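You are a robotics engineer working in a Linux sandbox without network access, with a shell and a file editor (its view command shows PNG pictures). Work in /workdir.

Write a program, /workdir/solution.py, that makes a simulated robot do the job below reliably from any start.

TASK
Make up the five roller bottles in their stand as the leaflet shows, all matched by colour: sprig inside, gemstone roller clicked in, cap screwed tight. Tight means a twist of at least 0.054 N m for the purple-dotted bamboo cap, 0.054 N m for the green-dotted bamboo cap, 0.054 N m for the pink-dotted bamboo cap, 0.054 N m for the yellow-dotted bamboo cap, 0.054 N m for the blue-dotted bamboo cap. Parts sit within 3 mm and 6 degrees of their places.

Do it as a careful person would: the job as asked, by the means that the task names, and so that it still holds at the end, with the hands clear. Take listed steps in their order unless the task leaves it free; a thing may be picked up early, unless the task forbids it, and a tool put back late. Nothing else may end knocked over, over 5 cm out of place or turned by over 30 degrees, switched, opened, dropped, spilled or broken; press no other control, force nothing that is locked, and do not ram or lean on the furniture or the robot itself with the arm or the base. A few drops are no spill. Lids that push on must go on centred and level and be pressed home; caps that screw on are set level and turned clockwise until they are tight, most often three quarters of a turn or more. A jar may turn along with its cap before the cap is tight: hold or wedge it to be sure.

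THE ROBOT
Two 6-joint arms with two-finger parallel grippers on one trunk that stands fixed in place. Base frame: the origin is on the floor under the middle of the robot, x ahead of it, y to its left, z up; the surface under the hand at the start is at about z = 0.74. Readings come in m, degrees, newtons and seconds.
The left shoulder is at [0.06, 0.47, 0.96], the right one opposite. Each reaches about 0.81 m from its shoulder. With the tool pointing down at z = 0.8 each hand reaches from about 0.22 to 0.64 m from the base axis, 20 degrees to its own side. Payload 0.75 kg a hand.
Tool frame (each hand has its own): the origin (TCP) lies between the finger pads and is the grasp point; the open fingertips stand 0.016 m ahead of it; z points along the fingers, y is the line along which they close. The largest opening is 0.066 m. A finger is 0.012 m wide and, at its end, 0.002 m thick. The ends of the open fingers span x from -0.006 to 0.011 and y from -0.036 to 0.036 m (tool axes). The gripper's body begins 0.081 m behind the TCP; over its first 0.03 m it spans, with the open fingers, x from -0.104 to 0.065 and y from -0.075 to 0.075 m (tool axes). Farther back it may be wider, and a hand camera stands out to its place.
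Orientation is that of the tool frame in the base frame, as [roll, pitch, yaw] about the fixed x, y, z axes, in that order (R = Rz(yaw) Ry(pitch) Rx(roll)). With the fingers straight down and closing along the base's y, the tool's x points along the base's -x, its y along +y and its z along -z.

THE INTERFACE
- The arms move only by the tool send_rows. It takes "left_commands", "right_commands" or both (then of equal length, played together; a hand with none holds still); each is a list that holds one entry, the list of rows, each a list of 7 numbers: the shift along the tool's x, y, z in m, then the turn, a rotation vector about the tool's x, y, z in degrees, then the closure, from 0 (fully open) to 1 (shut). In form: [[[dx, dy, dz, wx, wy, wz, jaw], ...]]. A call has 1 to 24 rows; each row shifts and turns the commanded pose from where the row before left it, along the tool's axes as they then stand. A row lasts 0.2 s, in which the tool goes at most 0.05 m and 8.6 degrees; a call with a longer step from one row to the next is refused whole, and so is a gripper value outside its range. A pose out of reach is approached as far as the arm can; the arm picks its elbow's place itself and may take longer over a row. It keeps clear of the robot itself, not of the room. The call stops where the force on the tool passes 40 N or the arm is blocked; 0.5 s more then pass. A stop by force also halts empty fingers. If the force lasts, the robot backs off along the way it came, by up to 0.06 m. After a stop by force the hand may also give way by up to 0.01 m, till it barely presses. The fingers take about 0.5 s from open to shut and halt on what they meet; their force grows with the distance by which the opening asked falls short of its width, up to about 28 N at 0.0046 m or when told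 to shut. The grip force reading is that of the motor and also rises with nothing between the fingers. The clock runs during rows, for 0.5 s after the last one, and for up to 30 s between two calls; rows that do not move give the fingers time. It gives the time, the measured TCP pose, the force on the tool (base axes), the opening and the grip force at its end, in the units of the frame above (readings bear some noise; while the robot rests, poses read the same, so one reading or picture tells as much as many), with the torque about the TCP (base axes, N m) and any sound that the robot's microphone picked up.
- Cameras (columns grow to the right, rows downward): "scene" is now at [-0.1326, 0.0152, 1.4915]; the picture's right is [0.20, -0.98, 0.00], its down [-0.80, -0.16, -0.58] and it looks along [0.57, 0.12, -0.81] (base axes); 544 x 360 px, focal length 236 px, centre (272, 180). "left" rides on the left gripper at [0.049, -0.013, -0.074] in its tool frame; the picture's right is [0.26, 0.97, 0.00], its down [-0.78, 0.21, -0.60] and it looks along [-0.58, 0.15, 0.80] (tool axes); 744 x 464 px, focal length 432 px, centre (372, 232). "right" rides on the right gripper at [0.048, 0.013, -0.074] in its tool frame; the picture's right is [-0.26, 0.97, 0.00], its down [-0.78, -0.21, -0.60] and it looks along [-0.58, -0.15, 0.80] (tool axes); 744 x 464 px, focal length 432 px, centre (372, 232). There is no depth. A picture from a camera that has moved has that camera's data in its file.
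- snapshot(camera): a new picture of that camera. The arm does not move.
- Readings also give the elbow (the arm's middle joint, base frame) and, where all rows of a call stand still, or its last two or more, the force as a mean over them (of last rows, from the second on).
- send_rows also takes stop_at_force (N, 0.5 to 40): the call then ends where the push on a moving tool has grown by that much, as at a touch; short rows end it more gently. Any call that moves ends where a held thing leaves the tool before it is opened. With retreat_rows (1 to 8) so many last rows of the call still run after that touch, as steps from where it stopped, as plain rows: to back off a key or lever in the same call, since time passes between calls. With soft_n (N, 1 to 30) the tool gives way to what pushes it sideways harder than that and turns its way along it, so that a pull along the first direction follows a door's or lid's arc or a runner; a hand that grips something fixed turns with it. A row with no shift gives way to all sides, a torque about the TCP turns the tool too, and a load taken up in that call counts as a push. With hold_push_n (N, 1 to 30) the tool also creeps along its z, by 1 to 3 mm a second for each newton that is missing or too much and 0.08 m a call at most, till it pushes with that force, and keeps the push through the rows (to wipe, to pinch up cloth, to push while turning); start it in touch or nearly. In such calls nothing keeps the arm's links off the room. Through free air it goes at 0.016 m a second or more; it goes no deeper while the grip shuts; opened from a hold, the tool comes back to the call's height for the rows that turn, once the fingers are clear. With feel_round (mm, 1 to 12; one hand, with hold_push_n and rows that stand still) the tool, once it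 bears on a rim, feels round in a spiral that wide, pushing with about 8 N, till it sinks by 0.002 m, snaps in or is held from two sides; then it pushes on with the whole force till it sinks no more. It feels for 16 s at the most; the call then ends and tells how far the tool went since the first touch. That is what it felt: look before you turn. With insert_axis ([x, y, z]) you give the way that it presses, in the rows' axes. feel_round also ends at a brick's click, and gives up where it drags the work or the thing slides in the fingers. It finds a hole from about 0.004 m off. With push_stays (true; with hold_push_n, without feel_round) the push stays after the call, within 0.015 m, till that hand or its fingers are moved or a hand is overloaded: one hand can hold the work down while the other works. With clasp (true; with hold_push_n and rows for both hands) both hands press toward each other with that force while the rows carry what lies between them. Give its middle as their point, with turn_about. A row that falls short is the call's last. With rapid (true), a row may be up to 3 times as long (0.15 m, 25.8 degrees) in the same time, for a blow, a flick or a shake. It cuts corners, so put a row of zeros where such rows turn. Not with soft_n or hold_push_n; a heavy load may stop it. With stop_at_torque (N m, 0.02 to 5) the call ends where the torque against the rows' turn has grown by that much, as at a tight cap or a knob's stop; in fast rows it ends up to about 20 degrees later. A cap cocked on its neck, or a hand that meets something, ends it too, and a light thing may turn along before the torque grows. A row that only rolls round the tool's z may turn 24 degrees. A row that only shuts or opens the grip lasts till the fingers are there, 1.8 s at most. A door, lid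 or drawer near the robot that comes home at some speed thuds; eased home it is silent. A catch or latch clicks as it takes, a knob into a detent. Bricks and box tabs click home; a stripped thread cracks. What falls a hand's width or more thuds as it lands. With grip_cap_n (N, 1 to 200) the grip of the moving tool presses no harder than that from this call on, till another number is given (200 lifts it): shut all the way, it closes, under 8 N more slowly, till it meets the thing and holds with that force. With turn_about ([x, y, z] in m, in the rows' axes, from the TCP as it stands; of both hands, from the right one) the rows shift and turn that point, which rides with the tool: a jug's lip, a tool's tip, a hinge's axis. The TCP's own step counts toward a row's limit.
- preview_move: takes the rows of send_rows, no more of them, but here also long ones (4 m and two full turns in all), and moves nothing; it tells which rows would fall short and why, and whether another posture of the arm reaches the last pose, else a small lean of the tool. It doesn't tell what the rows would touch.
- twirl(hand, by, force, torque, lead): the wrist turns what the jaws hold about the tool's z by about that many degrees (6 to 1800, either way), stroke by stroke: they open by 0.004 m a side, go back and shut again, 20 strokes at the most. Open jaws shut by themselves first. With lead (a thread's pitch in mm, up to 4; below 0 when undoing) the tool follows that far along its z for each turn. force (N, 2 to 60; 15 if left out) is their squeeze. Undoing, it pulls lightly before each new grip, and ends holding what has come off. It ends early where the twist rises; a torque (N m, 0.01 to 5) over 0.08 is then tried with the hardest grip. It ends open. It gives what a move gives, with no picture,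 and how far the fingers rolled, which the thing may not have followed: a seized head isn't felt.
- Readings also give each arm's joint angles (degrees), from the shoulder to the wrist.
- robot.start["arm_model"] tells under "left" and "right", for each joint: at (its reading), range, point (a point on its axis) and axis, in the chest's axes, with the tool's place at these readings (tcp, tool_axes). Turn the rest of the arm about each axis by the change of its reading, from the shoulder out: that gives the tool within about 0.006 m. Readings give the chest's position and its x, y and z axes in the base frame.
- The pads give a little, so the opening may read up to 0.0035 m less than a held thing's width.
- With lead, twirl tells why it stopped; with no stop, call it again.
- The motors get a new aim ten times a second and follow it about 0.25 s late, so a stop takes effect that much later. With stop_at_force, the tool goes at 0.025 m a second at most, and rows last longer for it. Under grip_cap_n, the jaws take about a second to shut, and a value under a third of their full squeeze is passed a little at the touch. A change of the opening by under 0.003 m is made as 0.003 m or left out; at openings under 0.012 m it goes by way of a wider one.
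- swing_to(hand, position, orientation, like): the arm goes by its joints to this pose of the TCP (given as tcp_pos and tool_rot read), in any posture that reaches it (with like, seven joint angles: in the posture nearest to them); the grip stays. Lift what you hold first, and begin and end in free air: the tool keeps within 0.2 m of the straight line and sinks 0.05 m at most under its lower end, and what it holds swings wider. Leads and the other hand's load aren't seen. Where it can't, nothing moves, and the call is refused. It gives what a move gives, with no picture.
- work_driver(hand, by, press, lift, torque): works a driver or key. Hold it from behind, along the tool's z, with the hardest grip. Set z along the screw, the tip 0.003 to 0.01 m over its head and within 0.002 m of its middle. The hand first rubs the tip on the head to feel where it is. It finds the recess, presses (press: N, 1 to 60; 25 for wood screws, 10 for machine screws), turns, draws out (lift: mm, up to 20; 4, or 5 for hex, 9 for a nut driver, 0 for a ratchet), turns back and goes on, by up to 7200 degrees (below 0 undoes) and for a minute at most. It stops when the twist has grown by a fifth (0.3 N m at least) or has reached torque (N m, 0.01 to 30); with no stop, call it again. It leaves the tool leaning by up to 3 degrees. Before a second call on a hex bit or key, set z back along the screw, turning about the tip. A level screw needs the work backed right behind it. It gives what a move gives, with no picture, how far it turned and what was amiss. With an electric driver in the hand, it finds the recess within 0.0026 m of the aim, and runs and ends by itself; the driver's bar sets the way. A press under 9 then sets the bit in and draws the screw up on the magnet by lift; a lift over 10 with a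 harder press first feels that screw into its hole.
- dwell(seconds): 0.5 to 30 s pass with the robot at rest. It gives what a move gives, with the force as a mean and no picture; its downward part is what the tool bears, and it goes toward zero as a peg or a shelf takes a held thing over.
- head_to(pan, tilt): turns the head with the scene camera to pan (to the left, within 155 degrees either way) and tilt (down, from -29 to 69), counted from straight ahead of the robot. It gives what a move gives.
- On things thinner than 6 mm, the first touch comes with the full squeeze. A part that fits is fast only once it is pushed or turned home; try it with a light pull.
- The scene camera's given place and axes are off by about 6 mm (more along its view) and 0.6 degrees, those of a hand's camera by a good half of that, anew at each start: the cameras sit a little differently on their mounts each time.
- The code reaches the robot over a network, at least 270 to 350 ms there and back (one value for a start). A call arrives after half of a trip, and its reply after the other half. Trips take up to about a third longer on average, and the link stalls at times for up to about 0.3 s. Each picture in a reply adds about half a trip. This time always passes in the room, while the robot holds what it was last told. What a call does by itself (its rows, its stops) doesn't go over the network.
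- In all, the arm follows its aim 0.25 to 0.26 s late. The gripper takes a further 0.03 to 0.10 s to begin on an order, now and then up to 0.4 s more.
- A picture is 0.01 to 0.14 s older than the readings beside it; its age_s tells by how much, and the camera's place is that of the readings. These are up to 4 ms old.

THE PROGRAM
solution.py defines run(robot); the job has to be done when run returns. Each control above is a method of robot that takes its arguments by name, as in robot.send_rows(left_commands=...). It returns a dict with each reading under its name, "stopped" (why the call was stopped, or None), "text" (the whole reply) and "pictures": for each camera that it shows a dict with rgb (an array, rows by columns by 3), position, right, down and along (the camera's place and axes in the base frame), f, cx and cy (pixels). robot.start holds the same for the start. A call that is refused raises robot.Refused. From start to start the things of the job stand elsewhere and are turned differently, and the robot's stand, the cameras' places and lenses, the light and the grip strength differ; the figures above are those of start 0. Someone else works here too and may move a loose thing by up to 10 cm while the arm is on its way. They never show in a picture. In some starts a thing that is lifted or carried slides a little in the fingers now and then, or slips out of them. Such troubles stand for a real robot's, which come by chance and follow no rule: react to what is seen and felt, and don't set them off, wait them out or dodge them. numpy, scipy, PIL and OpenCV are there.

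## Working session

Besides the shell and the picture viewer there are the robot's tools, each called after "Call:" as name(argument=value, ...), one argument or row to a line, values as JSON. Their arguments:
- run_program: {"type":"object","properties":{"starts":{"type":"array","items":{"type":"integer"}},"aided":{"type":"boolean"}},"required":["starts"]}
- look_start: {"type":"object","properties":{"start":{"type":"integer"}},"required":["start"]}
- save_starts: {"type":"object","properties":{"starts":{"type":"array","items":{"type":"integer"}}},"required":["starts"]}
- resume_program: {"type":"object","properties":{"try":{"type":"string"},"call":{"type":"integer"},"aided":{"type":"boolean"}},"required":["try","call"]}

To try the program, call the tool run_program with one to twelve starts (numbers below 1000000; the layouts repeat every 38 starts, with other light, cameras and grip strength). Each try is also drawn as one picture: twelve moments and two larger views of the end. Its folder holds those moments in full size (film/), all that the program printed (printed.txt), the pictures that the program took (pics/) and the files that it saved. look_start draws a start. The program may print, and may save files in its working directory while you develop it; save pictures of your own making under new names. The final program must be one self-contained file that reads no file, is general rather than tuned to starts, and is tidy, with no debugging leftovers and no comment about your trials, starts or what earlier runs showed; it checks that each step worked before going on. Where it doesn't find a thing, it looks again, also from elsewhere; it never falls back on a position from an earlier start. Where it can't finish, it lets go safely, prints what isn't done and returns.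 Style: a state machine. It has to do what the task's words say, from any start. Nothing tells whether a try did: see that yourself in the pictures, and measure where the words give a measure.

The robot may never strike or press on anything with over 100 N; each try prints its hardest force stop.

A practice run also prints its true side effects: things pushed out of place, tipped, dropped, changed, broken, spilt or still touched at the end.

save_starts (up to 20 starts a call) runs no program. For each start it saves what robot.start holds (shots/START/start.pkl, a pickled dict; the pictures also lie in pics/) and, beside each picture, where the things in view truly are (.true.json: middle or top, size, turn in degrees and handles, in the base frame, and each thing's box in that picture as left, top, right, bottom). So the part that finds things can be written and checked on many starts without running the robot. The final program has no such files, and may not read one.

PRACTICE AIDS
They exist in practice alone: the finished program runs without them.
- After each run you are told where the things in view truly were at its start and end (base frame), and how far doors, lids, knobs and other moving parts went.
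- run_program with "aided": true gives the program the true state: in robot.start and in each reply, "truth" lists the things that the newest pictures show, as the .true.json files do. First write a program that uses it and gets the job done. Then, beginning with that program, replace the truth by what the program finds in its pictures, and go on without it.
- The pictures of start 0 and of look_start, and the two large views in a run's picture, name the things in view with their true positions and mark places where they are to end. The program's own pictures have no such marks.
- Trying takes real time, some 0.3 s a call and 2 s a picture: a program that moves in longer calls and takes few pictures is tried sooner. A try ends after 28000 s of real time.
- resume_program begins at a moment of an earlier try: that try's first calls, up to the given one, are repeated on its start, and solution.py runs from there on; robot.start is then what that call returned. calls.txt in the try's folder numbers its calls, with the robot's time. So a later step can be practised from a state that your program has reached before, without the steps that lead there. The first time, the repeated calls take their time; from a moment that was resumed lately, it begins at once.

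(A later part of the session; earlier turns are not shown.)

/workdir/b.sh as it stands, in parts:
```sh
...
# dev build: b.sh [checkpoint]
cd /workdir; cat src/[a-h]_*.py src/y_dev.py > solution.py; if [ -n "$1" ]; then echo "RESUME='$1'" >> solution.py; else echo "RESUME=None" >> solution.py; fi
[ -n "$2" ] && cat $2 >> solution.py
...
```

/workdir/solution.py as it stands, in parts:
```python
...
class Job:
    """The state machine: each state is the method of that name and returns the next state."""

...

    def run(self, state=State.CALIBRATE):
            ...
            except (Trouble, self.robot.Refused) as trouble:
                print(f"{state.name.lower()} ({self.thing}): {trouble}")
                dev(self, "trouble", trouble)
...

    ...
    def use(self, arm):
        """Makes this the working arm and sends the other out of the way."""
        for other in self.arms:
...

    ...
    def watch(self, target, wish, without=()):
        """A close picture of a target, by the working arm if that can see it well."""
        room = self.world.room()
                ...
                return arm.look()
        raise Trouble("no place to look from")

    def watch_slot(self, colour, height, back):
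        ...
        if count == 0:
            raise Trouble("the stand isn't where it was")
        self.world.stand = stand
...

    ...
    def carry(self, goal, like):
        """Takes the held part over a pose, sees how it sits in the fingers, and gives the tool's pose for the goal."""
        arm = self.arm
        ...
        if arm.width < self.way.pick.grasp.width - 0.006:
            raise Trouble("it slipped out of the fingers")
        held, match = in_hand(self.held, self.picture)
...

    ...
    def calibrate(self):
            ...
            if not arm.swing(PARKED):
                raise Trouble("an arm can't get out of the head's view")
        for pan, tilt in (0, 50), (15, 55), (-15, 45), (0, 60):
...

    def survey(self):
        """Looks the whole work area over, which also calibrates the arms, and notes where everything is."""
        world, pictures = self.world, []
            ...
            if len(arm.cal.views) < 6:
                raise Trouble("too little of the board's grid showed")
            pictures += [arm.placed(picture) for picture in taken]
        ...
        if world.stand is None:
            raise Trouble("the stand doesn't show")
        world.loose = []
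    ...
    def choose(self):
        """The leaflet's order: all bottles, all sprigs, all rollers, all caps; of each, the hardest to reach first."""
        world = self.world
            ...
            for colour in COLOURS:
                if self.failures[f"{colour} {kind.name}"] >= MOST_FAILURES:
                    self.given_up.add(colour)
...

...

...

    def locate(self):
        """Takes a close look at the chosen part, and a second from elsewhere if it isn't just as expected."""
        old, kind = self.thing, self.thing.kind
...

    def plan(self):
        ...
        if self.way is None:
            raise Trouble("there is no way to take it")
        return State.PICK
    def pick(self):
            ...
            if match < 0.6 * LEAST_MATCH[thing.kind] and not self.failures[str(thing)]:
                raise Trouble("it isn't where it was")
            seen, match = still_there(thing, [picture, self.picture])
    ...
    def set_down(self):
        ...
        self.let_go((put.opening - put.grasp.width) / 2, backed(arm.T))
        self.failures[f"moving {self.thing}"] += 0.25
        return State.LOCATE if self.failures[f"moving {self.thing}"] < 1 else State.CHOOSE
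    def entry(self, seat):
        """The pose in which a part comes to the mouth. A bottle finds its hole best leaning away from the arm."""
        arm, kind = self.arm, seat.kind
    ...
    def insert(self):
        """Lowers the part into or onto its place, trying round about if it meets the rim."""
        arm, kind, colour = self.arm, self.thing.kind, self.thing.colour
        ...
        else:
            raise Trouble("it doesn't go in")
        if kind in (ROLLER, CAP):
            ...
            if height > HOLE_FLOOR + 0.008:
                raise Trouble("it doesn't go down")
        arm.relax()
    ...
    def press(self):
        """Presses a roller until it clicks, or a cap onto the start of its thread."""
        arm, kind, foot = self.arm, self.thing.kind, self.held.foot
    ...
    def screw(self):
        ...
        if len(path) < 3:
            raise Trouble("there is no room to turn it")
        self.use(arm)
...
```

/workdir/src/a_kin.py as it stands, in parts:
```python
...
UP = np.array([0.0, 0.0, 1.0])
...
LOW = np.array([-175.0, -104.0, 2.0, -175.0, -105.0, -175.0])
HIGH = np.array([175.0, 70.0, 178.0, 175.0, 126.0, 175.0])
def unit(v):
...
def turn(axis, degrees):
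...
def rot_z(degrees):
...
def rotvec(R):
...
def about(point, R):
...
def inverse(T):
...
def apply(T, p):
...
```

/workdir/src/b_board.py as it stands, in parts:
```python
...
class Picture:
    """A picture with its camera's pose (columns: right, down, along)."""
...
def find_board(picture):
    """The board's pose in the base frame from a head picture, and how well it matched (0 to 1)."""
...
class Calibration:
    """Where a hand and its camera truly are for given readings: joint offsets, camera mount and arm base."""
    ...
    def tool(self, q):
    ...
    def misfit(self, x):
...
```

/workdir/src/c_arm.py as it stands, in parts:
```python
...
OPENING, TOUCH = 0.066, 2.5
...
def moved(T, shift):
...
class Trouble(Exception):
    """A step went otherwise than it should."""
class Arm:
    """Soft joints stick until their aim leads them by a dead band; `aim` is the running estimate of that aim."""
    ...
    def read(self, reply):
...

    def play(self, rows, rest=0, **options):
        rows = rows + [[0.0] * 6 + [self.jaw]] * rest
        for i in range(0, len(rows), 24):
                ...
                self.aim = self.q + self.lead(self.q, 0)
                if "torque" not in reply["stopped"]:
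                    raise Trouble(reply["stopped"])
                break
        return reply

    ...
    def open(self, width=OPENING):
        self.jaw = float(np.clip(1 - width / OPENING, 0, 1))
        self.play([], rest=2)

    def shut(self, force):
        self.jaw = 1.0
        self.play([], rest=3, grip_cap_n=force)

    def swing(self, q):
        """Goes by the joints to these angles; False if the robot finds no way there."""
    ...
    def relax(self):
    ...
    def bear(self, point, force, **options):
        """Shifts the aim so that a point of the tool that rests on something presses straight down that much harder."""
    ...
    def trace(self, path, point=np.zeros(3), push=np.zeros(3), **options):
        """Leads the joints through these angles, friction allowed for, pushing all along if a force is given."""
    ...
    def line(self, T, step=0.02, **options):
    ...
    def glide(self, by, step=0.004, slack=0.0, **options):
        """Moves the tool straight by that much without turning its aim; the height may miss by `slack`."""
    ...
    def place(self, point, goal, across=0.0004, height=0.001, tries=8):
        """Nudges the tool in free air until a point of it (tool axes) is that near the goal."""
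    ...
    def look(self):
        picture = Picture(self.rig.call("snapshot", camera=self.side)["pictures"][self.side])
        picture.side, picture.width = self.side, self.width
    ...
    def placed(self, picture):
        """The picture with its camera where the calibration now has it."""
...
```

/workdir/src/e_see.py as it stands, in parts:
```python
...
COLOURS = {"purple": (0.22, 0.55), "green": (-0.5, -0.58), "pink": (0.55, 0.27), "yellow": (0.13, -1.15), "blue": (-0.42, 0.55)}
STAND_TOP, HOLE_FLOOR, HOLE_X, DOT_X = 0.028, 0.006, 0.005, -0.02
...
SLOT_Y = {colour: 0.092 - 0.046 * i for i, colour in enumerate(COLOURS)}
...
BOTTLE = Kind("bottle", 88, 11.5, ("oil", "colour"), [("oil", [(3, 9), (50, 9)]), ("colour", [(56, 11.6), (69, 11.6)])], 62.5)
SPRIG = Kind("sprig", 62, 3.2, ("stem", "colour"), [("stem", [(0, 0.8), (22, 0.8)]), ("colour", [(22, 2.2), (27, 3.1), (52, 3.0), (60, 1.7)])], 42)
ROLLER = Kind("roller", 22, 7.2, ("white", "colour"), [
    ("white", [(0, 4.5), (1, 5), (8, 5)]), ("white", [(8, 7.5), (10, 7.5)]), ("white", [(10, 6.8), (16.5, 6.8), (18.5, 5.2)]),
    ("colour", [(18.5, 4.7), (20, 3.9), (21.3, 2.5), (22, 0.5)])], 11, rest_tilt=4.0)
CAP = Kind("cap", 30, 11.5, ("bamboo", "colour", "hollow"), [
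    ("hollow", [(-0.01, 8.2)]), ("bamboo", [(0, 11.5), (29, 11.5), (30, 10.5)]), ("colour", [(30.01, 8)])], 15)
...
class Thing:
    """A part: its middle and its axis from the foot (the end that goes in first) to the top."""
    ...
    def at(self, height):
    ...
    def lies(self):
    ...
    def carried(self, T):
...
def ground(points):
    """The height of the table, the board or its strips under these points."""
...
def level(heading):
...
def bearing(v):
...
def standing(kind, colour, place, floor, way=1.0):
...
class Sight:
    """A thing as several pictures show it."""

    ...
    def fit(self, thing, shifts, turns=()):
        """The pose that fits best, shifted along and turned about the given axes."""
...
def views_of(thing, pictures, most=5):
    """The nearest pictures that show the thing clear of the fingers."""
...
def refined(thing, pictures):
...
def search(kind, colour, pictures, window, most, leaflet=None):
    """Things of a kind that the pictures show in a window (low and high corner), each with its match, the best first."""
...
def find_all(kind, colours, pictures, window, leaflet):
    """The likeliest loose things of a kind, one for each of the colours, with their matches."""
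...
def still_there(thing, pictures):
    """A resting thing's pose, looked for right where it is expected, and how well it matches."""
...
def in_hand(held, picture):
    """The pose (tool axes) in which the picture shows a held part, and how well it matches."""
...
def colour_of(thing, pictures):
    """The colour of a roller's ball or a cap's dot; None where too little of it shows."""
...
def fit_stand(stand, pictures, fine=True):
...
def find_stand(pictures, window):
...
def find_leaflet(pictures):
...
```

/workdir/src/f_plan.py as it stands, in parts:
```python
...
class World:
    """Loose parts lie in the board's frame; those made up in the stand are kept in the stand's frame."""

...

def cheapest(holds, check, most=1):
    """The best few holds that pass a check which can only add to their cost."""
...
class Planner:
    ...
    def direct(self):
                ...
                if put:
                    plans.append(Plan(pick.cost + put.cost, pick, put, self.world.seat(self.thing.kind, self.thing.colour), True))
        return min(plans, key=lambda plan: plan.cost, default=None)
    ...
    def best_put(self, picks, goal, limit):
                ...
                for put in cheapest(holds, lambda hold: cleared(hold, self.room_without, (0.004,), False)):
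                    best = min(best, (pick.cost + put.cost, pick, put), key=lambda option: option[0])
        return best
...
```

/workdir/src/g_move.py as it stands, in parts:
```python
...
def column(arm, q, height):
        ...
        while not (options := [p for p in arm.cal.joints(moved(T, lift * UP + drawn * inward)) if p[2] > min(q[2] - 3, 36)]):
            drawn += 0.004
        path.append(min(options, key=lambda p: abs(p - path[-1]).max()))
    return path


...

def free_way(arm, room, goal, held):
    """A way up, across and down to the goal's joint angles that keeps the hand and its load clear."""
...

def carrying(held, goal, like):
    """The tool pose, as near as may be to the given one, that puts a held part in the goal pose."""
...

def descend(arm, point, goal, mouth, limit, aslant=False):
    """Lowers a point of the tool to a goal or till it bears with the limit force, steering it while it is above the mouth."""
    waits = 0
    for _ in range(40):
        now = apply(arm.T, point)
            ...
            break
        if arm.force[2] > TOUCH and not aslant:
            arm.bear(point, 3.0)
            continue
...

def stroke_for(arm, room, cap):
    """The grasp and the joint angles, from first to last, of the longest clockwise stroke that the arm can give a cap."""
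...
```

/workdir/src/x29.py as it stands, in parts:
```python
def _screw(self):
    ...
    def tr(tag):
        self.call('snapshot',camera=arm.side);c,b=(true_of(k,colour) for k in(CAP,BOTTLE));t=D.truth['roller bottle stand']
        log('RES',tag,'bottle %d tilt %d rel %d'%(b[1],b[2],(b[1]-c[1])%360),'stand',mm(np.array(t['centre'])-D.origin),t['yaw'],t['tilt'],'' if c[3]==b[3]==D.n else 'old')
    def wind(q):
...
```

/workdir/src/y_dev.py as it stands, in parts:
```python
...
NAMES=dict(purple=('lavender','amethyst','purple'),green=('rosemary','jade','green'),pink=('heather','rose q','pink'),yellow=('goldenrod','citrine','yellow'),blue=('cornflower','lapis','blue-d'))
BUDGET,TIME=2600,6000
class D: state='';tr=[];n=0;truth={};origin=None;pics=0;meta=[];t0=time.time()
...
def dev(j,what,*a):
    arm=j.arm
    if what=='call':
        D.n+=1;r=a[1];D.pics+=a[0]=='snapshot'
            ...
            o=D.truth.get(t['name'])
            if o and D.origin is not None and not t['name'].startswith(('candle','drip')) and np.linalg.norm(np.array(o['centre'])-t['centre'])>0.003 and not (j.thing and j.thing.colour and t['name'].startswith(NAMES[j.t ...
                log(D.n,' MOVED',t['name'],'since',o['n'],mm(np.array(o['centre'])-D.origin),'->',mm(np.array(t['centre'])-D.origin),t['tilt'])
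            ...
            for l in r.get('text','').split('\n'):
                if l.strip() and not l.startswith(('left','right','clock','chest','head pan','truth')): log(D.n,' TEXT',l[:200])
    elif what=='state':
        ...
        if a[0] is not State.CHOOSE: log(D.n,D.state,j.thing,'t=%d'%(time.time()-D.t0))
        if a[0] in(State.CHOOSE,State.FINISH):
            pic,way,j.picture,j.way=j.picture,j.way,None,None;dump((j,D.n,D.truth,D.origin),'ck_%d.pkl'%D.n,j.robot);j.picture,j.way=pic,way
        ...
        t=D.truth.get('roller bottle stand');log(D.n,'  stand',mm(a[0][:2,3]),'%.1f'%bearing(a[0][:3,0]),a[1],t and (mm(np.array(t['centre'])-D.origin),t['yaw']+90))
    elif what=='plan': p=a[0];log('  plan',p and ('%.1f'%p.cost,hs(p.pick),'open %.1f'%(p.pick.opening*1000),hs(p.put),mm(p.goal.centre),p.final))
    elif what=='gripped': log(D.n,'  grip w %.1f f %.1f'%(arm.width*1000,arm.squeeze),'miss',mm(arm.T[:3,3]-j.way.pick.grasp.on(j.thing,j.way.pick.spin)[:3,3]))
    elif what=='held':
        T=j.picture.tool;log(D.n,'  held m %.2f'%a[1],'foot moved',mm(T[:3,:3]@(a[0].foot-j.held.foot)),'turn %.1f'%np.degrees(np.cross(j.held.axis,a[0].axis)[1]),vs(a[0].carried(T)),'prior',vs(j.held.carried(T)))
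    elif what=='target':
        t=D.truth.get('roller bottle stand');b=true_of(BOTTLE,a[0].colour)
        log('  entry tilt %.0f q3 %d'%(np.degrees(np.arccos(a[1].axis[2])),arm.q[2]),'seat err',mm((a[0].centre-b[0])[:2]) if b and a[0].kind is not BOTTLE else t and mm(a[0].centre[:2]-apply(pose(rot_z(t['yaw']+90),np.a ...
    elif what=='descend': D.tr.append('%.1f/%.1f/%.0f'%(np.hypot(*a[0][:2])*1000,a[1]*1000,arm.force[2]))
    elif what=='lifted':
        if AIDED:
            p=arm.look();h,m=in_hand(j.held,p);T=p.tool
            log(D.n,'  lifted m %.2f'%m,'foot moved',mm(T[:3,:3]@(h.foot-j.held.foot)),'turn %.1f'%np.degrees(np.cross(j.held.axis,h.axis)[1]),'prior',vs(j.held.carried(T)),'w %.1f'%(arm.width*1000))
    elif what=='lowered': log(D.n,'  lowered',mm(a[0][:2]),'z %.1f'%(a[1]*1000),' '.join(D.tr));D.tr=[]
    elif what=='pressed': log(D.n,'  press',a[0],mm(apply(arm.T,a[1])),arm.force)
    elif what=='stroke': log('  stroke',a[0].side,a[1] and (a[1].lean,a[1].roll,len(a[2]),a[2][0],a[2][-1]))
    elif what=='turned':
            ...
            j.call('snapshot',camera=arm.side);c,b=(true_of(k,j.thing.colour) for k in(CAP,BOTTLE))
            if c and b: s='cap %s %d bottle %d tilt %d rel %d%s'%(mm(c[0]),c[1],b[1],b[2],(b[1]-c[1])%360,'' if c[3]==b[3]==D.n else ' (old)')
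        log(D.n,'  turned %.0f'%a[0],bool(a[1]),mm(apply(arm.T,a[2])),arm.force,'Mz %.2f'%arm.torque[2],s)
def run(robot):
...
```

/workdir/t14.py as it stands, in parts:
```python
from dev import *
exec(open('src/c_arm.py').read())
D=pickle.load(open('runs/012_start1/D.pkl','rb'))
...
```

```bash
cd /workdir && python - <<'E'
import re
s=open('src/c_arm.py').read()
s=s.replace('''                if "torque" not in reply["stopped"]:
                    raise Trouble(reply["stopped"])
                break
''','''                if expected is None or expected not in reply["stopped"]:
                    raise Trouble(reply["stopped"])
                break
''').replace("def play(self, rows, rest=0, **options):\n","def play(self, rows, rest=0, expected=None, **options):\n        \"\"\"Sends rows; a stop is a trouble unless its reason holds the expected word.\"\"\"\n")
s=s.replace('''        self.play([], rest=2)

    def shut(self, force):
        self.jaw = 1.0
        self.play([], rest=3, grip_cap_n=force)
''','''        if self.play([], rest=2, expected="left the tool")["stopped"]:
            self.play([], rest=2)

    def shut(self):
        self.jaw = 1.0
        self.play([], rest=3)

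    def pinch(self, point):
        """Takes a sprig, which shutting would crush, by closing to its width; the fingers often stop short of that."""
        goal = apply(self.T, point)
        for width in np.linspace(0.0066, 0.0062, 14):
            self.open(width)
            dev(self.rig, "pinched")
            if self.width < 0.0064 and self.squeeze >= 0.8:
                return
            self.open(0.0115)
            self.place(point, goal, 0.001, 0.001, 2)
''')
open('src/c_arm.py','w').write(s)

s=open('src/f_plan.py').read()
s=s.replace("plans.append(Plan(pick.cost + put.cost, pick, put,","plans.append(Plan(pick.cost + put.cost + flip_cost(pick, put), pick, put,")
s=s.replace("best = min(best, (pick.cost + put.cost, pick, put), key=lambda option: option[0])","best = min(best, (pick.cost + put.cost + flip_cost(pick, put), pick, put), key=lambda option: option[0])")
s=s.replace('''def cheapest(holds''','''def flip_cost(pick, put):
    """The wrist is better not bent through straight with a part in the hand."""
    return 1.5 * (pick.q[4] * put.q[4] < 0)


def cheapest(holds''')
open('src/f_plan.py','w').write(s)

s=open('src/g_move.py').read()
a,b=s.index('def free_way('),s.index('def carrying(')
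s=s[:a]+'''def crossing(arm, a, b):
    """Legs from one set of joint angles to another; a wrist that bends through straight does so on a leg of its own."""
    stops = [a, b]
    if a[4] * b[4] < 0:
        straight = a + (b - a) * a[4] / (a[4] - b[4])
        stops[1:1] = [straight + np.eye(6)[4] * 14 * np.sign(end[4]) for end in (a, b)]
    return [joint_line(arm, *ends) for ends in zip(stops, stops[1:])]


def free_way(arm, room, goal, held):
    """Legs up, across and down to the goal's joint angles that keep the hand and its load clear."""
    def space(q):
        if (q < LOW + 1).any() or (q > HIGH - 1).any():
            return -1.0
        T = arm.cal.tool(q)
        gaps = list(room.for_hand(arm, T, arm.width))
        if held is not None:
            points = held.carried(T).points()[::3]
            gaps += [room.gaps(points).min(), (points[:, 2] - ground(points)).min()]
        return min(gaps)

    best = (-np.inf, None)
    for height in (-1.0, 0.05, 0.08, 0.11, 0.14, 0.17, 0.2, 0.24, 0.28, 0.33):
        up, down = column(arm, arm.q, height), column(arm, goal, height)
        across = crossing(arm, up[-1], down[-1])
        spare = [space(q) - (0.016 if len(across) == 1 else 0.03) for leg in across for q in leg]
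        for leg in up, down:
            spare += [space(q) - min(0.003, space(leg[0]) - 0.001) for q in leg[1:]]
        best = max(best, (min(spare), [up, *across, down[::-1]]), key=lambda option: option[0])
        if best[0] > 0:
            break
    if best[0] < -0.016:
        raise Trouble("there is no free way")
    return [leg for leg in best[1] if len(leg) > 1]


def travel(arm, room, goal, held=None):
    """Goes to the goal's joint angles, finding a new way if the arm settles in another posture than meant."""
    for attempt in range(3):
        if attempt == 2:
            arm.trace([arm.q] + column(arm, arm.q, 0.28))
            arm.swing(column(arm, goal, 0.28)[-1])
        for leg in free_way(arm, room, goal, held):
            arm.trace([arm.q] + leg[1:])
            if abs(arm.q - leg[-1]).max() > 15:
                dev(arm.rig, "astray", arm, leg)
                break
        else:
            return
    raise Trouble("the arm didn't get where it was sent")


'''+s[b:]
s=s.replace("def descend(arm, point, goal, mouth, limit, aslant=False):","def descend(arm, point, goal, mouth, limit, urge=0.0):")
s=s.replace('''    """Lowers a point of the tool to a goal or till it bears with the limit force, steering it while it is above the mouth."""''','''    """Lowers a point of the tool to a goal or till it bears with the limit force, steering it while it is above the mouth.

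    Once it touches, the push grows by `urge` a step, if that is given. Returns the height reached."""''')
s=s.replace('''        if arm.force[2] > TOUCH and not aslant:
            arm.bear(point, 3.0)''','''        if arm.force[2] > TOUCH and urge:
            arm.bear(point, urge)''')
s=s[:s.index('def stroke_for(')]+'''# ---------------------------------------------------------------- turning a cap

class Screwing:
    """The strokes that an arm can give a cap: its grasp and the joint angles of the longest clockwise turn."""

    PUSH, TWIST = 5.0, 0.1  # N down on the cap; N m at which a stroke ends, well over what counts as tight

    def __init__(self, arm, room, cap):
        self.arm, self.room, self.cap = arm, room, cap
        self.worth, self.grasp, self.path = 0.0, None, []
        for lean, roll in (0, 0), (14, 180), (14, 0), (26, 180), (26, 0), (38, 180), (38, 0), (48, 180):
            grasp, run, span = Grasp(CAP, lean, roll, 0.019), [], 360 if lean == 0 else 144
            for spin in bearing(cap.centre - arm.cal.shoulder) + np.arange(span, -span - 1, -8):
                T = grasp.on(cap, spin)
                q = posture(arm, T)[1]
                fits = q is not None and q[2] > 48 and q[4] > 20 and abs(q[5]) < 160 and room.for_hand(arm, T, grasp.width + 0.008)[0] > 0.003
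                run = (run if run and abs(q - run[-1]).max() < 25 else []) + [q] if fits else []
                worth = min(len(run), 24) * (1 - lean / 150)
                if worth > self.worth:
                    self.worth, self.grasp, self.path = worth, grasp, run[-24:]

    def grip_at(self, index):
        """Winds the open fingers round the cap to that point of the stroke, and shuts them."""
        arm, point = self.arm, self.grasp.point
        now = int(np.argmin([abs(q - arm.q).max() for q in self.path]))
        arm.trace([arm.q] + [self.path[i] for i in np.linspace(now, index, abs(index - now) + 1).round().astype(int)])
        arm.place(point, apply(arm.cal.tool(self.path[index]), point), 0.0008, 0.0015, 4)
        arm.shut()
        if abs(arm.width - self.grasp.width) > 0.004:
            raise Trouble("the fingers closed on something else")

    def turn_through(self, path, push):
        """Turns the held cap while pressing on it; tells how far it went and whether the twist ended that."""
        arm, start = self.arm, self.arm.T
        stopped = arm.trace(path, self.grasp.point, -push * UP, stop_at_torque=self.TWIST, expected="torque")["stopped"]
        angle = (60 - rotvec(arm.T[:3, :3] @ start[:3, :3].T)[2]) % 360 - 60
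        dev(arm.rig, "turned", angle, stopped, self.grasp.point)
        return angle, bool(stopped)

    def release(self):
        self.arm.relax()
        self.arm.open(self.grasp.width + 0.008)

    def plain_stroke(self, most):
        """Turns the cap by up to that many degrees and tells how many it were."""
        self.grip_at(0)
        self.arm.press(self.arm.q, self.grasp.point, -self.PUSH * UP)
        angle, _ = self.turn_through(self.path[:3 + int(most / 8)], self.PUSH)
        self.release()
        return angle

    def tipping(self, way, degrees):
        """The move that tips the bottle in its hole toward a level direction."""
        return about(np.r_[self.cap.centre[:2], (HOLE_FLOOR + STAND_TOP) / 2], turn(np.cross(UP, way), degrees))

    def wedge(self, degrees, side):
        """Where in the stroke, and which way along the pads' line of closing, the bottle is best tipped."""
        arm, n, best = self.arm, min(len(self.path), 7), (np.inf, None, None)
        for first, sign in itertools.product(range(len(self.path) - n + 1), (1, -1)):
            poses = [arm.cal.tool(q) for q in self.path[first:first + n]]
            way = unit(sign * poses[n // 2][:3, 1] * [1, 1, 0])
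            poses = [self.tipping(way, degrees) @ T for T in poses[::max(n // 2, 1)]]
            space = min(self.room.for_hand(arm, T, self.grasp.width)[0] for T in poses)
            postures = [posture(arm, T) for T in poses]
            if space > 0.002 and all(q is not None and q[4] > 12 for _, q in postures):
                cost = max(cost for cost, _ in postures) + side * way[0] - 100 * min(space, 0.008)
                best = min(best, (cost, first, way), key=lambda option: option[0])
        if best[1] is None:
            raise Trouble("there is no room to wedge the bottle")
        return best[1], best[2], 8 * (n - 1)

    def wedged_stroke(self, degrees, side):
        """Tips the bottle till it binds in its hole and can't turn along, then turns the cap; True if it got tight."""
        arm, point = self.arm, self.grasp.point
        first, way, sweep = self.wedge(degrees, side)
        self.grip_at(first)
        start = arm.T

        def joints(tip, angle):
            return arm.joints(self.tipping(way, tip) @ about(self.cap.centre, rot_z(-angle)) @ start)

        arm.trace([arm.q] + [joints(degrees * k / 3, 0) for k in (1, 2, 3)], point, -8 * UP, rest=2)
        dev(arm.rig, "tipped", degrees, way)
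        angle, tight = self.turn_through([joints(degrees, angle) for angle in range(0, sweep + 1, 4)], 8)
        arm.trace([arm.q, joints(degrees / 2, angle), joints(0, angle)], point, -2 * UP)
        self.release()
        return tight
'''
open('src/g_move.py','w').write(s)
E
cat > src/h_job.py <<'E'


# ---------------------------------------------------------------- the job

WORK_AREA = ((-0.21, -0.41), (0.23, 0.43))
ORDER = (BOTTLE, SPRIG, ROLLER, CAP)
LEAST_MATCH = {BOTTLE: 0.3, SPRIG: 0.22, ROLLER: 0.53, CAP: 0.42}
MOUTH = {BOTTLE: STAND_TOP, SPRIG: NECK_TOP, ROLLER: NECK_TOP, CAP: NECK_TOP + 0.014}
ENTERED = {BOTTLE: STAND_TOP - 0.003, SPRIG: NECK_TOP - 0.026, ROLLER: NECK_TOP - 0.0018, CAP: NECK_TOP - 0.003}
FEELING = {kind: [0 * UP] + [level(heading) * radius for heading in (36, 216, 126, 306) if radius]
           for kind, radius in ((BOTTLE, 0.002), (SPRIG, 0.002), (ROLLER, 0.0014), (CAP, 0.0015))}
CAP_HOME, THREAD_TURN = 0.082, 560.0
MOST_FAILURES, MOST_TROUBLES = 8, 60

State = enum.Enum("State", "CALIBRATE SURVEY CHOOSE LOCATE PLAN PICK SET_DOWN INSERT PRESS VERIFY REGRIP SCREW TIGHTEN INSPECT RECOVER PARK REPORT DONE")


class Job:
    """The state machine: each state is the method of that name and returns the next state."""

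    def __init__(self, robot):
        self.robot, self.world = robot, World()
        self.arms = [Arm(self, side) for side in ("left", "right")]
        self.arm = self.thing = self.held = self.way = self.picture = self.screwing = None
        self.fast, self.done, self.given_up = set(), set(), set()  # parts clicked or tight; parts seen finished; colours
        self.failures, self.shunned, self.troubles, self.surveys = collections.Counter(), [], 0, 0
        self.outdated, self.putting_back, self.clicked = True, False, False

    def run(self, state=State.CALIBRATE):
        while state is not State.DONE:
            dev(self, "state", state)
            try:
                state = getattr(self, state.name.lower())()
            except (Trouble, self.robot.Refused) as trouble:
                print(f"{state.name.lower()} ({self.thing}): {trouble}")
                dev(self, "trouble", trouble)
                self.failures[str(self.thing)] += 1
                self.troubles += 1
                state = State.RECOVER if self.troubles < MOST_TROUBLES + 10 else State.REPORT

    # ------------------------------------------------------------ helpers

    @property
    def key(self):
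        return self.thing.kind.name, self.thing.colour

    def call(self, name, **arguments):
        reply = getattr(self.robot, name)(**arguments)
        dev(self, "call", name, reply)
        if "clock" in reply:
            self.clicked |= re.search("heard:.*(snap|click)", reply["text"]) is not None
            for arm in self.arms:
                arm.read(reply)
        return reply

    def use(self, arm):
        """Makes this the working arm and sends the other out of the way."""
        for other in self.arms:
            if other is not arm and abs(other.q - PARKED).max() > 16:
                self.arm = other
                travel(other, self.world.room(), PARKED)
        self.arm = arm or self.arm

    def nearest_arm(self, point):
        return min(self.arms, key=lambda arm: np.linalg.norm(point - arm.cal.shoulder))

    def watch(self, target, wish, without=()):
        """A close picture of a target, by the working arm if that can see it well."""
        room = self.world.room()
        for arm in sorted(self.arms, key=lambda arm: np.linalg.norm(target - arm.cal.shoulder) - 0.08 * (arm is self.arm)):
            q = viewpoint(arm, room, self.world.room(without), target, wish)
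            if q is not None:
                self.use(arm)
                arm.open()
                travel(arm, room, q)
                return arm.look()
        raise Trouble("no place to look from")

    def seen_in_place(self, kind, colour):
        """Looks at a place in the stand, from up to three sides; the height of the part's foot, or None if it isn't there."""
        world, stand_seen = self.world, False
        for back in (-1, 0, 0.8), (-0.8, 0.6, 0.8), (-0.8, -0.6, 0.8):
            target = apply(world.stand, [HOLE_X, SLOT_Y[colour], 0.06])
            picture = self.watch(target, lambda way: 4 * np.linalg.norm(way - unit(back)), [(part.name, colour) for part in ORDER])
            stand, count = fit_stand(world.stand, [picture], fine=False)
            dev(self, "stand", stand, count)
            if count >= 2:
                world.stand, stand_seen = stand, True
                height = height_in_place(world.seat(BOTTLE, colour), kind, picture)
                dev(self, "height", kind, colour, height)
                if height is not None:
                    return height
        if not stand_seen:
            self.outdated = True
            raise Trouble("the stand isn't where it was")
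        return None

    def stand_shows(self, picture):
        """Whether a picture shows the stand, or a bottle in it, where it is thought to be."""
        world = self.world
        stand, count = fit_stand(world.stand, [picture], fine=False)
        if count and np.linalg.norm(stand[:3, 3] - world.stand[:3, 3]) < 0.003:
            return True
        for bottle in (world.in_stand(BOTTLE, colour) for colour in COLOURS if (BOTTLE.name, colour) in world.made):
            seen, match = still_there(bottle, [picture])
            if match > LEAST_MATCH[BOTTLE] and np.linalg.norm(seen.centre - bottle.centre) < 0.004:
                return True
        return False

    def holding(self, picture):
        """Whether the part is still in the fingers; the opening doesn't tell that of a sprig, but a picture does."""
        if self.held.kind is SPRIG:
            return in_hand(self.held, picture)[1] > 0.12
        return self.arm.width > self.way.pick.grasp.width - 0.006

    def carry(self, goal, like):
        """Takes the held part over a pose, sees how it sits in the fingers, and gives the tool's pose for the goal."""
        arm = self.arm
        travel(arm, self.world.room(), arm.joints(moved(carrying(self.held, goal, like.T), 0.012 * UP), like.q), self.held)
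        self.picture = arm.look()
        dev(self, "held")
        if not self.holding(self.picture):
            raise Trouble("it slipped out of the fingers")
        if self.held.kind in (ROLLER, CAP) and not self.way.pick.grasp.ends:
            held, match = in_hand(self.held, self.picture)
            if match > 0.3:
                self.held.centre += 0.75 * np.clip(held.centre - self.held.centre, -0.0016, 0.0016)
        return carrying(self.held, goal, like.T)

    def check_stand(self):
        """Makes sure, with a part held over it, that nobody has moved the stand."""
        arm = self.arm
        if not self.stand_shows(self.picture):
            q = arm.q
            arm.trace(column(arm, q, arm.T[2, 3] + 0.07))
            shows = self.stand_shows(arm.look())
            dev(self, "note", "second look at the stand", shows)
            if not shows and not self.failures[str(self.thing)]:
                self.outdated = True
                raise Trouble("the stand isn't where it was")
            arm.trace([arm.q] + column(arm, q, arm.T[2, 3])[-2::-1])

    def entry(self, seat):
        """The pose in which a part comes to the mouth. A bottle finds its hole best leaning away from the arm."""
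        arm, kind = self.arm, seat.kind
        outward, room = unit((seat.centre - arm.cal.shoulder) * [1, 1, 0]), self.world.room()
        for tilt in (9, 6, 3, 0) if kind is BOTTLE else (0,):
            axis = unit(UP + outward * np.tan(np.radians(tilt)))
            foot = np.r_[seat.centre[:2], MOUTH[kind]] - outward * 0.0013 * (tilt > 0)
            entry = Thing(kind, seat.colour, foot + axis * kind.length / 2, axis)
            T = carrying(self.held, entry, self.way.put.T)
            q = posture(arm, moved(T, 0.024 * UP))[1]
            if q is not None and q[2] > 32 and room.for_hand(arm, moved(T, -0.005 * UP), arm.width)[0] > 0.003:
                break
        return entry

    def note_in_stand(self):
        self.world.made[self.key] = self.world.seat(self.thing.kind, self.thing.colour).carried(inverse(self.world.stand))

    def approach(self, arm, opening, T, like):
        """Brings an arm's open fingers to the waiting pose of a grasp."""
        self.use(arm)
        arm.open(opening)
        travel(arm, self.world.room(), arm.joints(backed(T), like))

    def let_go(self, gap, away):
        arm = self.arm
        arm.open(arm.width + 2 * gap)
        self.held = None
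        arm.glide(0.012 * unit(away[:3, 3] - arm.T[:3, 3]))
        arm.trace(column(arm, arm.q, arm.T[2, 3] + 0.03))

    # ------------------------------------------------------------ states

    def calibrate(self):
        """Finds the work board with the head's camera, which gives the arms a first idea of where it lies."""
        for arm in self.arms:
            if not arm.swing(PARKED):
                raise Trouble("an arm can't get out of the head's view")
        for pan, tilt in (0, 50), (15, 55), (-15, 45), (0, 60):
            self.call("head_to", pan=pan, tilt=tilt)
            board, match = find_board(Picture(self.call("snapshot", camera="scene")["pictures"]["scene"]))
            dev(self, "board", board, match)
            if match > 0.4:
                for arm in self.arms:
                    arm.cal = Calibration(arm.side, board, arm.mount)
                return State.SURVEY
        print("The work board doesn't show.")
        return State.REPORT

    def survey(self):
        """Looks the whole work area over, which also calibrates the arms, and notes where everything is."""
        world, pictures = self.world, []
        shift = level(100 * self.surveys) * 0.03 * (self.surveys > 0)
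        self.surveys += 1
        for arm in sorted(self.arms, key=lambda arm: arm is not self.arm):
            self.use(arm)
            arm.open()
            taken = []
            for q in survey_postures(arm, shift):
                travel(arm, world.room(), q)
                taken.append(arm.look())
            if len(arm.cal.views) < 6:
                raise Trouble("too little of the board's grid showed")
            pictures += [arm.placed(picture) for picture in taken]
        world.leaflet = find_leaflet(pictures) or world.leaflet
        stand = find_stand(pictures, WORK_AREA)
        if stand is None:
            raise Trouble("the stand doesn't show")
        world.stand, world.loose, self.outdated = stand, [], False
        for kind in ORDER:
            missing = [colour for colour in COLOURS if (kind.name, colour) not in world.made]
            for thing, match in find_all(kind, missing, pictures, WORK_AREA, world.leaflet):
                thing.colour = thing.colour or colour_of(thing, pictures)
                dev(self, "seen", thing, match)
                if match > LEAST_MATCH[kind]:
                    world.loose.append(thing)
        return State.CHOOSE

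    def choose(self):
        """The leaflet's order: all bottles, all sprigs, all rollers, all caps; of each, the hardest to reach first."""
        world = self.world
        if self.troubles >= MOST_TROUBLES or self.surveys >= 3 * MOST_FAILURES:
            return State.PARK
        if self.outdated:
            return State.SURVEY
        for kind in ORDER:
            wanted = [colour for colour in COLOURS if (kind.name, colour) not in self.done]
            self.given_up |= {colour for colour in wanted if self.failures[f"{colour} {kind.name}"] >= MOST_FAILURES}
            wanted = [colour for colour in wanted if colour not in self.given_up]
            if not wanted:
                continue
            begun = [colour for colour in wanted if (kind.name, colour) in world.made]
            things = [thing for thing in world.loose if thing.kind is kind and thing.colour in wanted + [None]]
            things = [thing for thing in things if self.failures[str(thing)] < MOST_FAILURES]
            if begun or not things:
                self.thing = world.seat(kind, (begun or wanted)[0])
                return State.VERIFY

            def reach(thing):
                seat = world.seat(kind, thing.colour).centre
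                return np.linalg.norm(seat - (self.arms[0] if kind is BOTTLE else self.nearest_arm(seat)).cal.shoulder)

            self.thing = min(things, key=lambda thing: (self.failures[str(thing)], -reach(thing) if thing.colour else -9))
            return State.LOCATE
        return State.INSPECT

    def locate(self):
        """Takes a close look at the chosen part, and a second from elsewhere if it isn't just as expected."""
        old, kind = self.thing, self.thing.kind
        target = old.at(kind.length / 2 + kind.mark)
        best = unit(UP + 0.7 * old.axis) if old.colour is None else UP if old.lies else None
        self.picture = self.watch(target, lambda way: 4 * (abs(way[2] - 0.75) if best is None else np.linalg.norm(way - best)), [old])
        pictures = [self.picture]
        thing, match = still_there(old, pictures)
        thing.colour = thing.colour or colour_of(thing, pictures)
        dev(self, "seen", thing, match)
        if match < LEAST_MATCH[kind] or np.linalg.norm(thing.foot - old.foot) > 0.0025 or self.failures[str(old)]:
            first = unit(self.picture.T[:3, 3] - target)
            pictures.append(self.watch(target, lambda way: 8 * abs(np.linalg.norm(way - first) - 0.7), [old]))
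            others = [other for other in self.world.loose if other is not old]
            found = [refined(thing, pictures)] + search(kind, old.colour, pictures, (target[:2] - 0.04, target[:2] + 0.04), 3)
            found = [pair for pair in found if all(np.linalg.norm(pair[0].centre - other.centre) > 0.008 for other in others)]
            thing, match = max(found, key=lambda pair: pair[1], default=(thing, 0.0))
            thing.colour = colour_of(thing, pictures) or old.colour if kind in (ROLLER, CAP) else old.colour
            dev(self, "seen", thing, match)
        self.world.loose.remove(old)
        if match < LEAST_MATCH[kind]:
            self.failures[str(old)] += 1
            self.outdated = True
            return State.CHOOSE
        self.world.loose.append(thing)
        self.thing = thing
        return State.CHOOSE if thing.colour != old.colour else State.PLAN

    def plan(self):
        self.way = Planner(self.world, self.arms, self.thing, self.shunned).plan()
        dev(self, "plan", self.way)
        if self.way is None:
            raise Trouble("there is no way to take it")
        return State.PICK

    def pick(self):
        """Looks once more from right before the part, takes it and lifts it."""
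        pick, thing = self.way.pick, self.thing
        arm, grasp = pick.arm, pick.grasp
        self.approach(arm, pick.opening, pick.T, pick.q)
        picture = arm.look()
        if views_of(thing, [picture]):
            seen, match = still_there(thing, [picture])
            dev(self, "seen", seen, match)
            if match < 0.6 * LEAST_MATCH[thing.kind] and not self.failures[str(thing)]:
                raise Trouble("it isn't where it was")
            seen, match = still_there(thing, [picture, self.picture])
            dev(self, "seen", seen, match)
            if match > LEAST_MATCH[thing.kind]:
                thing.centre, thing.axis = seen.centre, seen.axis
        self.shunned.append((arm.side, pick.q))
        close_in(arm, grasp.on(thing, pick.spin), grasp.point)
        if thing.kind is SPRIG:
            arm.pinch(grasp.point)
        else:
            arm.shut()
        dev(self, "gripped")
        if not -0.0045 < arm.width - grasp.width < 0.003:
            raise Trouble("the fingers didn't get hold of it")
        self.held, self.putting_back = between_pads(thing.carried(inverse(arm.T)), grasp), False
        self.world.loose.remove(thing)
        arm.glide(UP * (0.026 if thing.kind is SPRIG else 0.012))
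        self.shunned.pop()
        return State.INSERT if self.way.final else State.SET_DOWN

    def set_down(self):
        """Lays the held part on the board, to take it another way."""
        arm, goal, put = self.arm, self.way.goal, self.way.put
        T = self.carry(Thing(goal.kind, goal.colour, goal.centre + 0.015 * UP, goal.axis), put)
        arm.line(moved(T, -0.006 * UP), 0.01)
        descend(arm, self.held.centre, goal.centre - 0.001 * UP, goal.centre[2] + 0.004, TOUCH)
        arm.relax()
        self.thing = Thing(goal.kind, goal.colour, np.r_[apply(arm.T, self.held.centre)[:2], goal.centre[2]], goal.axis)
        self.world.loose.append(self.thing)
        self.let_go((put.opening - put.grasp.width) / 2, backed(arm.T))
        self.failures[f"moving {self.thing}"] += 1
        if self.failures[f"moving {self.thing}"] > 3:
            self.failures[str(self.thing)] += 1
        return State.CHOOSE if self.putting_back or self.failures[f"moving {self.thing}"] > 3 else State.LOCATE

    def insert(self):
        """Lowers the part into or onto its place, trying round about if it meets the rim."""
        arm, kind, colour = self.arm, self.thing.kind, self.thing.colour
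        seat, self.clicked = self.world.seat(kind, colour), False
        entry = self.entry(seat)
        T = self.carry(entry.carried(moved(np.eye(4), 0.012 * UP)), self.way.put)
        self.check_stand()
        dev(self, "target", seat, entry)
        depth, limit, urge = {BOTTLE: (STAND_TOP - 0.005, 5.5, 3.0 * (entry.axis[2] > 0.9999)), SPRIG: (seat.foot[2], 4.5, 0.0),
                              ROLLER: (seat.foot[2] - 0.001, 4.5, 2.0), CAP: (seat.foot[2] - 0.001, 5.5, 3.0)}[kind]
        for offset in FEELING[kind]:
            arm.line(moved(T, offset), 0.006)
            height = descend(arm, self.held.foot, np.r_[entry.foot[:2], depth] + offset, MOUTH[kind], limit, urge)
            dev(self, "lowered", offset, height)
            if height < ENTERED[kind]:
                break
            arm.glide(entry.axis * (MOUTH[kind] + 0.012 - height))
        else:
            raise Trouble("it doesn't go in")
        if kind in (ROLLER, CAP):
            return State.PRESS
        if kind is BOTTLE:
            arm.line(carrying(self.held, standing(kind, colour, seat.centre, 0.016), arm.T), 0.004)
            height = descend(arm, self.held.foot, seat.foot, STAND_TOP, 6.5, 3.0)
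            dev(self, "lowered", offset, height)
            if height > HOLE_FLOOR + 0.008:
                raise Trouble("it doesn't go down")
        arm.relax()
        self.note_in_stand()
        self.let_go(0.003, moved(arm.T, UP))
        return State.VERIFY

    def press(self):
        """Presses a roller until it clicks, or a cap onto the start of its thread."""
        arm, kind, foot = self.arm, self.thing.kind, self.held.foot
        self.note_in_stand()
        self.held, q = None, arm.q
        for force in (4, 8, 11, 14, 17, 20, 24, 28) if kind is ROLLER else (3, 6):
            arm.press(q, foot, -force * UP)
            dev(self, "pressed", force, foot)
            if kind is ROLLER and self.clicked:
                self.fast.add(self.key)
                break
        arm.relax()
        self.let_go(0.003, moved(arm.T, UP))
        return State.VERIFY

    def verify(self):
        """Looks at the part in its place, and tells what is still to be done to it."""
        kind, key = self.thing.kind, self.key
        height = self.seen_in_place(kind, self.thing.colour)
        if height is None and not (kind is ROLLER and key in self.fast):
            self.world.made.pop(key, None)
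            self.fast.discard(key)
            self.failures[str(self.thing)] += 1
            self.outdated = True
            return State.CHOOSE
        self.note_in_stand()
        if kind is ROLLER and key not in self.fast:
            self.failures[str(self.thing)] += 1
            if height > FOOT_LEVEL[ROLLER.name] + 0.0004 or self.failures[str(self.thing)] < 3:
                return State.REGRIP if self.failures[str(self.thing)] < MOST_FAILURES else State.CHOOSE
        if kind is CAP and key in self.fast and height > CAP_HOME + 0.0015:
            self.fast.discard(key)
            raise Trouble("the cap hasn't gone down")
        if kind is CAP and key not in self.fast:
            return State.SCREW
        self.done.add(key)
        return State.CHOOSE

    def regrip(self):
        """Takes hold of a roller that sits in its neck but hasn't clicked, to press it again."""
        seat = self.world.seat(ROLLER, self.thing.colour)
        planner = Planner(self.world, self.arms, seat)
        holds = filter(None, (planner.fitting_hold(arm, grasp) for arm in self.arms for grasp in planner.fitting))
        hold = min(holds, key=lambda hold: hold.cost, default=None)
        if hold is None:
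            raise Trouble("there is no way to take it")
        self.approach(hold.arm, hold.opening, hold.T, hold.q)
        close_in(hold.arm, moved(hold.T, 0.001 * UP), hold.grasp.point)
        hold.arm.shut()
        self.held, self.clicked = seat.carried(inverse(hold.T)), False
        return State.PRESS

    def screw(self):
        """Runs a cap down its thread, stroke by stroke."""
        world, colour = self.world, self.thing.colour
        room = world.room(without=[(kind.name, colour) for kind in ORDER])
        cap = standing(CAP, colour, world.in_stand(BOTTLE, colour).centre, CAP_HOME + 0.002)
        screwing = self.screwing = max((Screwing(arm, room, cap) for arm in self.arms), key=lambda option: option.worth)
        dev(self, "stroke", screwing)
        if len(screwing.path) < 3:
            raise Trouble("there is no room to turn it")
        first = screwing.arm.cal.tool(screwing.path[0])
        self.approach(screwing.arm, screwing.grasp.width + 0.008, first, screwing.path[0])
        close_in(screwing.arm, first, screwing.grasp.point)
        left = THREAD_TURN
        while left > 0:
            left -= max(screwing.plain_stroke(left), 20.0)
        return State.TIGHTEN

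    def tighten(self):
        """Turns the cap on with its bottle wedged, toward either side by turns, till the twist has ended two strokes."""
        rises = 0
        for stroke, degrees in enumerate((11, 11, 12, 12, 13, 13)):
            rises += self.screwing.wedged_stroke(degrees, (-1) ** stroke)
            if rises == 2:
                self.fast.add(self.key)
                self.let_go(0.0, moved(self.arm.T, UP))
                return State.VERIFY
        raise Trouble("the cap doesn't get tight")

    def inspect(self):
        """A last look at every finished bottle."""
        for colour in COLOURS:
            self.thing = self.world.seat(CAP, colour)
            if self.key in self.done and (self.seen_in_place(CAP, colour) or 1.0) > CAP_HOME + 0.0015:
                self.done.discard(self.key)
                raise Trouble("the cap isn't as it was left")
        return State.PARK

    def recover(self):
        """Puts back what the hand still holds, and gets the hand clear."""
        arm = self.arm
        if arm is None:
            return State.CALIBRATE
        if self.held is not None and not self.putting_back and self.holding(arm.look()):
            self.putting_back, self.way = True, self.way._replace(put=self.way.pick, goal=self.thing, final=False)
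            return State.SET_DOWN
        self.outdated |= self.held is not None
        self.let_go(0.004, backed(arm.T))
        return State.CHOOSE

    def park(self):
        self.use(None)
        return State.REPORT

    def report(self):
        steps = {BOTTLE: "in the stand", SPRIG: "in its bottle", ROLLER: "clicked in", CAP: "screwed tight"}
        left = [f"the {colour} {kind.name} isn't {steps[kind]}" for kind in ORDER for colour in COLOURS if (kind.name, colour) not in self.done]
        print("Not done: " + "; ".join(left) + "." if left else "All five bottles are made up.")
        return State.DONE


def run(robot):
    Job(robot).run()
E
cat >> src/e_see.py <<'E'


def height_in_place(seat, kind, picture):
    """The height of a part's foot in or on the bottle that belongs in a seat; None if the picture doesn't show it there."""
    bottle, match = still_there(seat, [picture])
    dev(None, "seen", bottle, match)
    if match < 0.3 or np.linalg.norm(bottle.centre - seat.centre) > 0.0035:
        return None
    if kind in (BOTTLE, SPRIG):
        dev(None, "note", "sprig", sprig_inside(bottle, picture))
        return seat.foot[2] if kind is BOTTLE or sprig_inside(bottle, picture) > 0.22 else None
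    guesses = [standing(kind, bottle.colour, bottle.centre, height) for height in np.arange(0.08, 0.1, 0.001)]
    thing = max(guesses, key=Sight([picture], guesses[8], fine=False).score)
    thing = Sight([picture], thing).fit(thing, [UP, unit(np.cross(UP, thing.centre - picture.T[:3, 3]))])
    match = Sight([picture], thing, fine=False).match(thing)
    dev(None, "seen", thing, match)
    return thing.foot[2] if match > 0.3 and thing.foot[2] < 0.092 else None
E
head -30 src/a_kin.py; grep -n "errors" src/b_board.py
```

```text
import collections
import enum
import itertools

import numpy as np
import cv2
from scipy.optimize import minimize
from scipy.spatial.transform import Rotation

UP = np.array([0.0, 0.0, 1.0])
SHOULDER = {"left": np.array([0.06, 0.47, 0.96]), "right": np.array([0.06, -0.47, 0.96])}
MIRROR = {"left": -1.0, "right": 1.0}
UPPER, FORE, HAND = np.hypot(0.0595, 0.3), 0.3, 0.1998
BEND = np.degrees(np.arctan2(0.0595, 0.3))
LOW = np.array([-175.0, -104.0, 2.0, -175.0, -105.0, -175.0])
HIGH = np.array([175.0, 70.0, 178.0, 175.0, 126.0, 175.0])


def unit(v):
    v = np.asarray(v, float)
    return v / (np.linalg.norm(v) + 1e-12)


def turn(axis, degrees):
    return Rotation.from_rotvec(unit(axis) * np.radians(degrees)).as_matrix()


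def rot_y(degrees):
    c, s = np.cos(np.radians(degrees)), np.sin(np.radians(degrees))
    return np.array([[c, 0, s], [0, 1, 0], [-s, 0, c]])
255:        self.errors = np.linalg.norm(self.misfit(x), axis=1)
```

```bash
cd /workdir && python - <<'E'
s=open('src/a_kin.py').read().replace("import itertools\n","import itertools\nimport re\n");open('src/a_kin.py','w').write(s)
s=open('src/b_board.py').read().replace("        self.errors = np.linalg.norm(self.misfit(x), axis=1)\n","");open('src/b_board.py','w').write(s)
s=open('src/g_move.py').read().replace("""            drawn += 0.004
""","""            drawn += 0.004
            if drawn > 0.4:
                raise Trouble("out of reach")
""");open('src/g_move.py','w').write(s)
s=open('src/y_dev.py').read()
s=s.replace("BUDGET,TIME=2600,6000","BUDGET,TIME=4200,12000").replace("    arm=j.arm\n","    arm=j and j.arm\n").replace("State.FINISH","State.PARK")
s=s.replace("'head pan','truth'))","'head pan','truth','stops so far'))")
s=s.replace("if o and D.origin is not None and not t['name'].startswith(('candle','drip')) and np.linalg.norm(np.array(o['centre'])-t['centre'])>0.003","if o and D.origin is not None and not t['name'].startswith(('candle','drip')) and np.linalg.norm(np.array(o['centre'])-t['centre'])>(0.012 if 'sprig' in t['name'] else 0.0045)")
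a,b=s.index("    elif what=='held':"),s.index("    elif what=='target':")
s=s[:a]+"""    elif what=='held':
        T=j.picture.tool;h,m=in_hand(j.held,j.picture);log(D.n,'  held m %.2f'%m,'moved',mm(T[:3,:3]@(h.foot-j.held.foot)),'prior',vs(j.held.carried(T)),'w %.1f f %.1f'%(arm.width*1000,arm.squeeze))
    elif what=='pinched': D.tr.append('%.1f/%.1f'%(arm.width*1000,arm.squeeze))
    elif what=='note': log(D.n,'  note',*['%.2f'%x if isinstance(x,float) else x for x in a])
    elif what=='height': log(D.n,'  height',a[1],a[0].name,a[2] and '%.1f'%(a[2]*1000))
    elif what=='astray': log(D.n,' ASTRAY',a[0].q,'leg',a[1][0],a[1][-1],mm(a[0].T[:3,3]))
    elif what=='tipped': log(D.n,'  tipped',a[0],'%d'%bearing(a[1]))
"""+s[b:]
a,b=s.index("    elif what=='lifted':"),s.index("    elif what=='lowered':")
s=s[:a]+s[b:]
s=s.replace("j.way.pick.spin)[:3,3]))","j.way.pick.spin)[:3,3]),' '.join(D.tr) if j.thing.kind is SPRIG else '')")
s=s.replace("    elif what=='plan': p=a[0];","    elif what=='plan': p=a[0];D.tr=[];")
s=s.replace("log('  stroke',a[0].side,a[1] and (a[1].lean,a[1].roll,len(a[2]),a[2][0],a[2][-1]))","log('  stroke',a[0].arm.side,a[0].grasp and (a[0].grasp.lean,a[0].grasp.roll,len(a[0].path)))")
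s=s.replace("if c and b: s='cap %s %d bottle %d tilt %d rel %d%s'%(mm(c[0]),c[1],b[1],b[2],(b[1]-c[1])%360,'' if c[3]==b[3]==D.n else ' (old)')","t=D.truth['roller bottle stand']\n            if c and b: s='capz %d bottle %d tilt %d rel %d stand %s %d%s'%(c[0][2]*1000,b[1],b[2],(b[1]-c[1])%360,mm((np.array(t['centre'])-D.origin)[:2]),t['tilt'],'' if c[3]==b[3]==D.n else ' (old)')")
s=s.replace("bool(a[1]),mm(apply(arm.T,a[2])),arm.force,'Mz","bool(a[1]),'Mz")
open('src/y_dev.py','w').write(s)
E
./b.sh; sed -n 1,14p t26.py | cut -c1-260; grep -n "def about" -A4 src/a_kin.py; python - <<'E'
import glob,json,collections
P=collections.Counter()
for n in range(38):
    f=glob.glob(f'/workdir/shots/{n}/pics/*scene.true.json')
    if f:
        for t in json.load(open(f[0])) if isinstance(json.load(open(f[0])),list) else json.load(open(f[0]))['things']:
            if 'stand' in t['name']: P[tuple(round(x,3) for x in t.get('centre',t.get('middle'))[:2]),t.get('yaw')]+=1
print(sorted(P.items()))
E
```

```text
from dev import *
W=((-0.21,-0.41),(0.23,0.43))
class A: pass
def setup(n):
    f=f'/tmp/w{n}.pkl';s,ps=survey(n);prep(ps);w=World();arms=[]
    for side,c in s['cal'].items():
        a=A();a.side=side;a.cal=Calibration(side,s['board'],c[1]);a.cal.use(c[0]);arms.append(a)
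    T=true_things(s);g=f'/tmp/s{n}.pkl'
    if not os.path.exists(g): pickle.dump((find_stand(ps,W),find_leaflet(ps)),open(g,'wb'))
    w.stand,w.leaflet=pickle.load(open(g,'rb'))
    if not os.path.exists(f):
        L=[]
        for kind in (BOTTLE,SPRIG):
            L+=[search(kind,c,ps,W if kind is BOTTLE else((-0.11,0.1),(-0.04,0.32)),3)[0][0] for c in COLOURS]
53:def about(point, R):
54-    return pose(R, point - R @ point)
55-
56-
57-def inverse(T):
[(((0.415, 0.135), -90.0), 1), (((0.465, -0.215), -90.0), 1), (((0.465, -0.015), -90.0), 1), (((0.465, 0.035), -90.0), 1), (((0.465, 0.085), -90.0), 3), (((0.515, 0.035), -90.0), 2), (((0.515, 0.085), -90.0), 1)]
```

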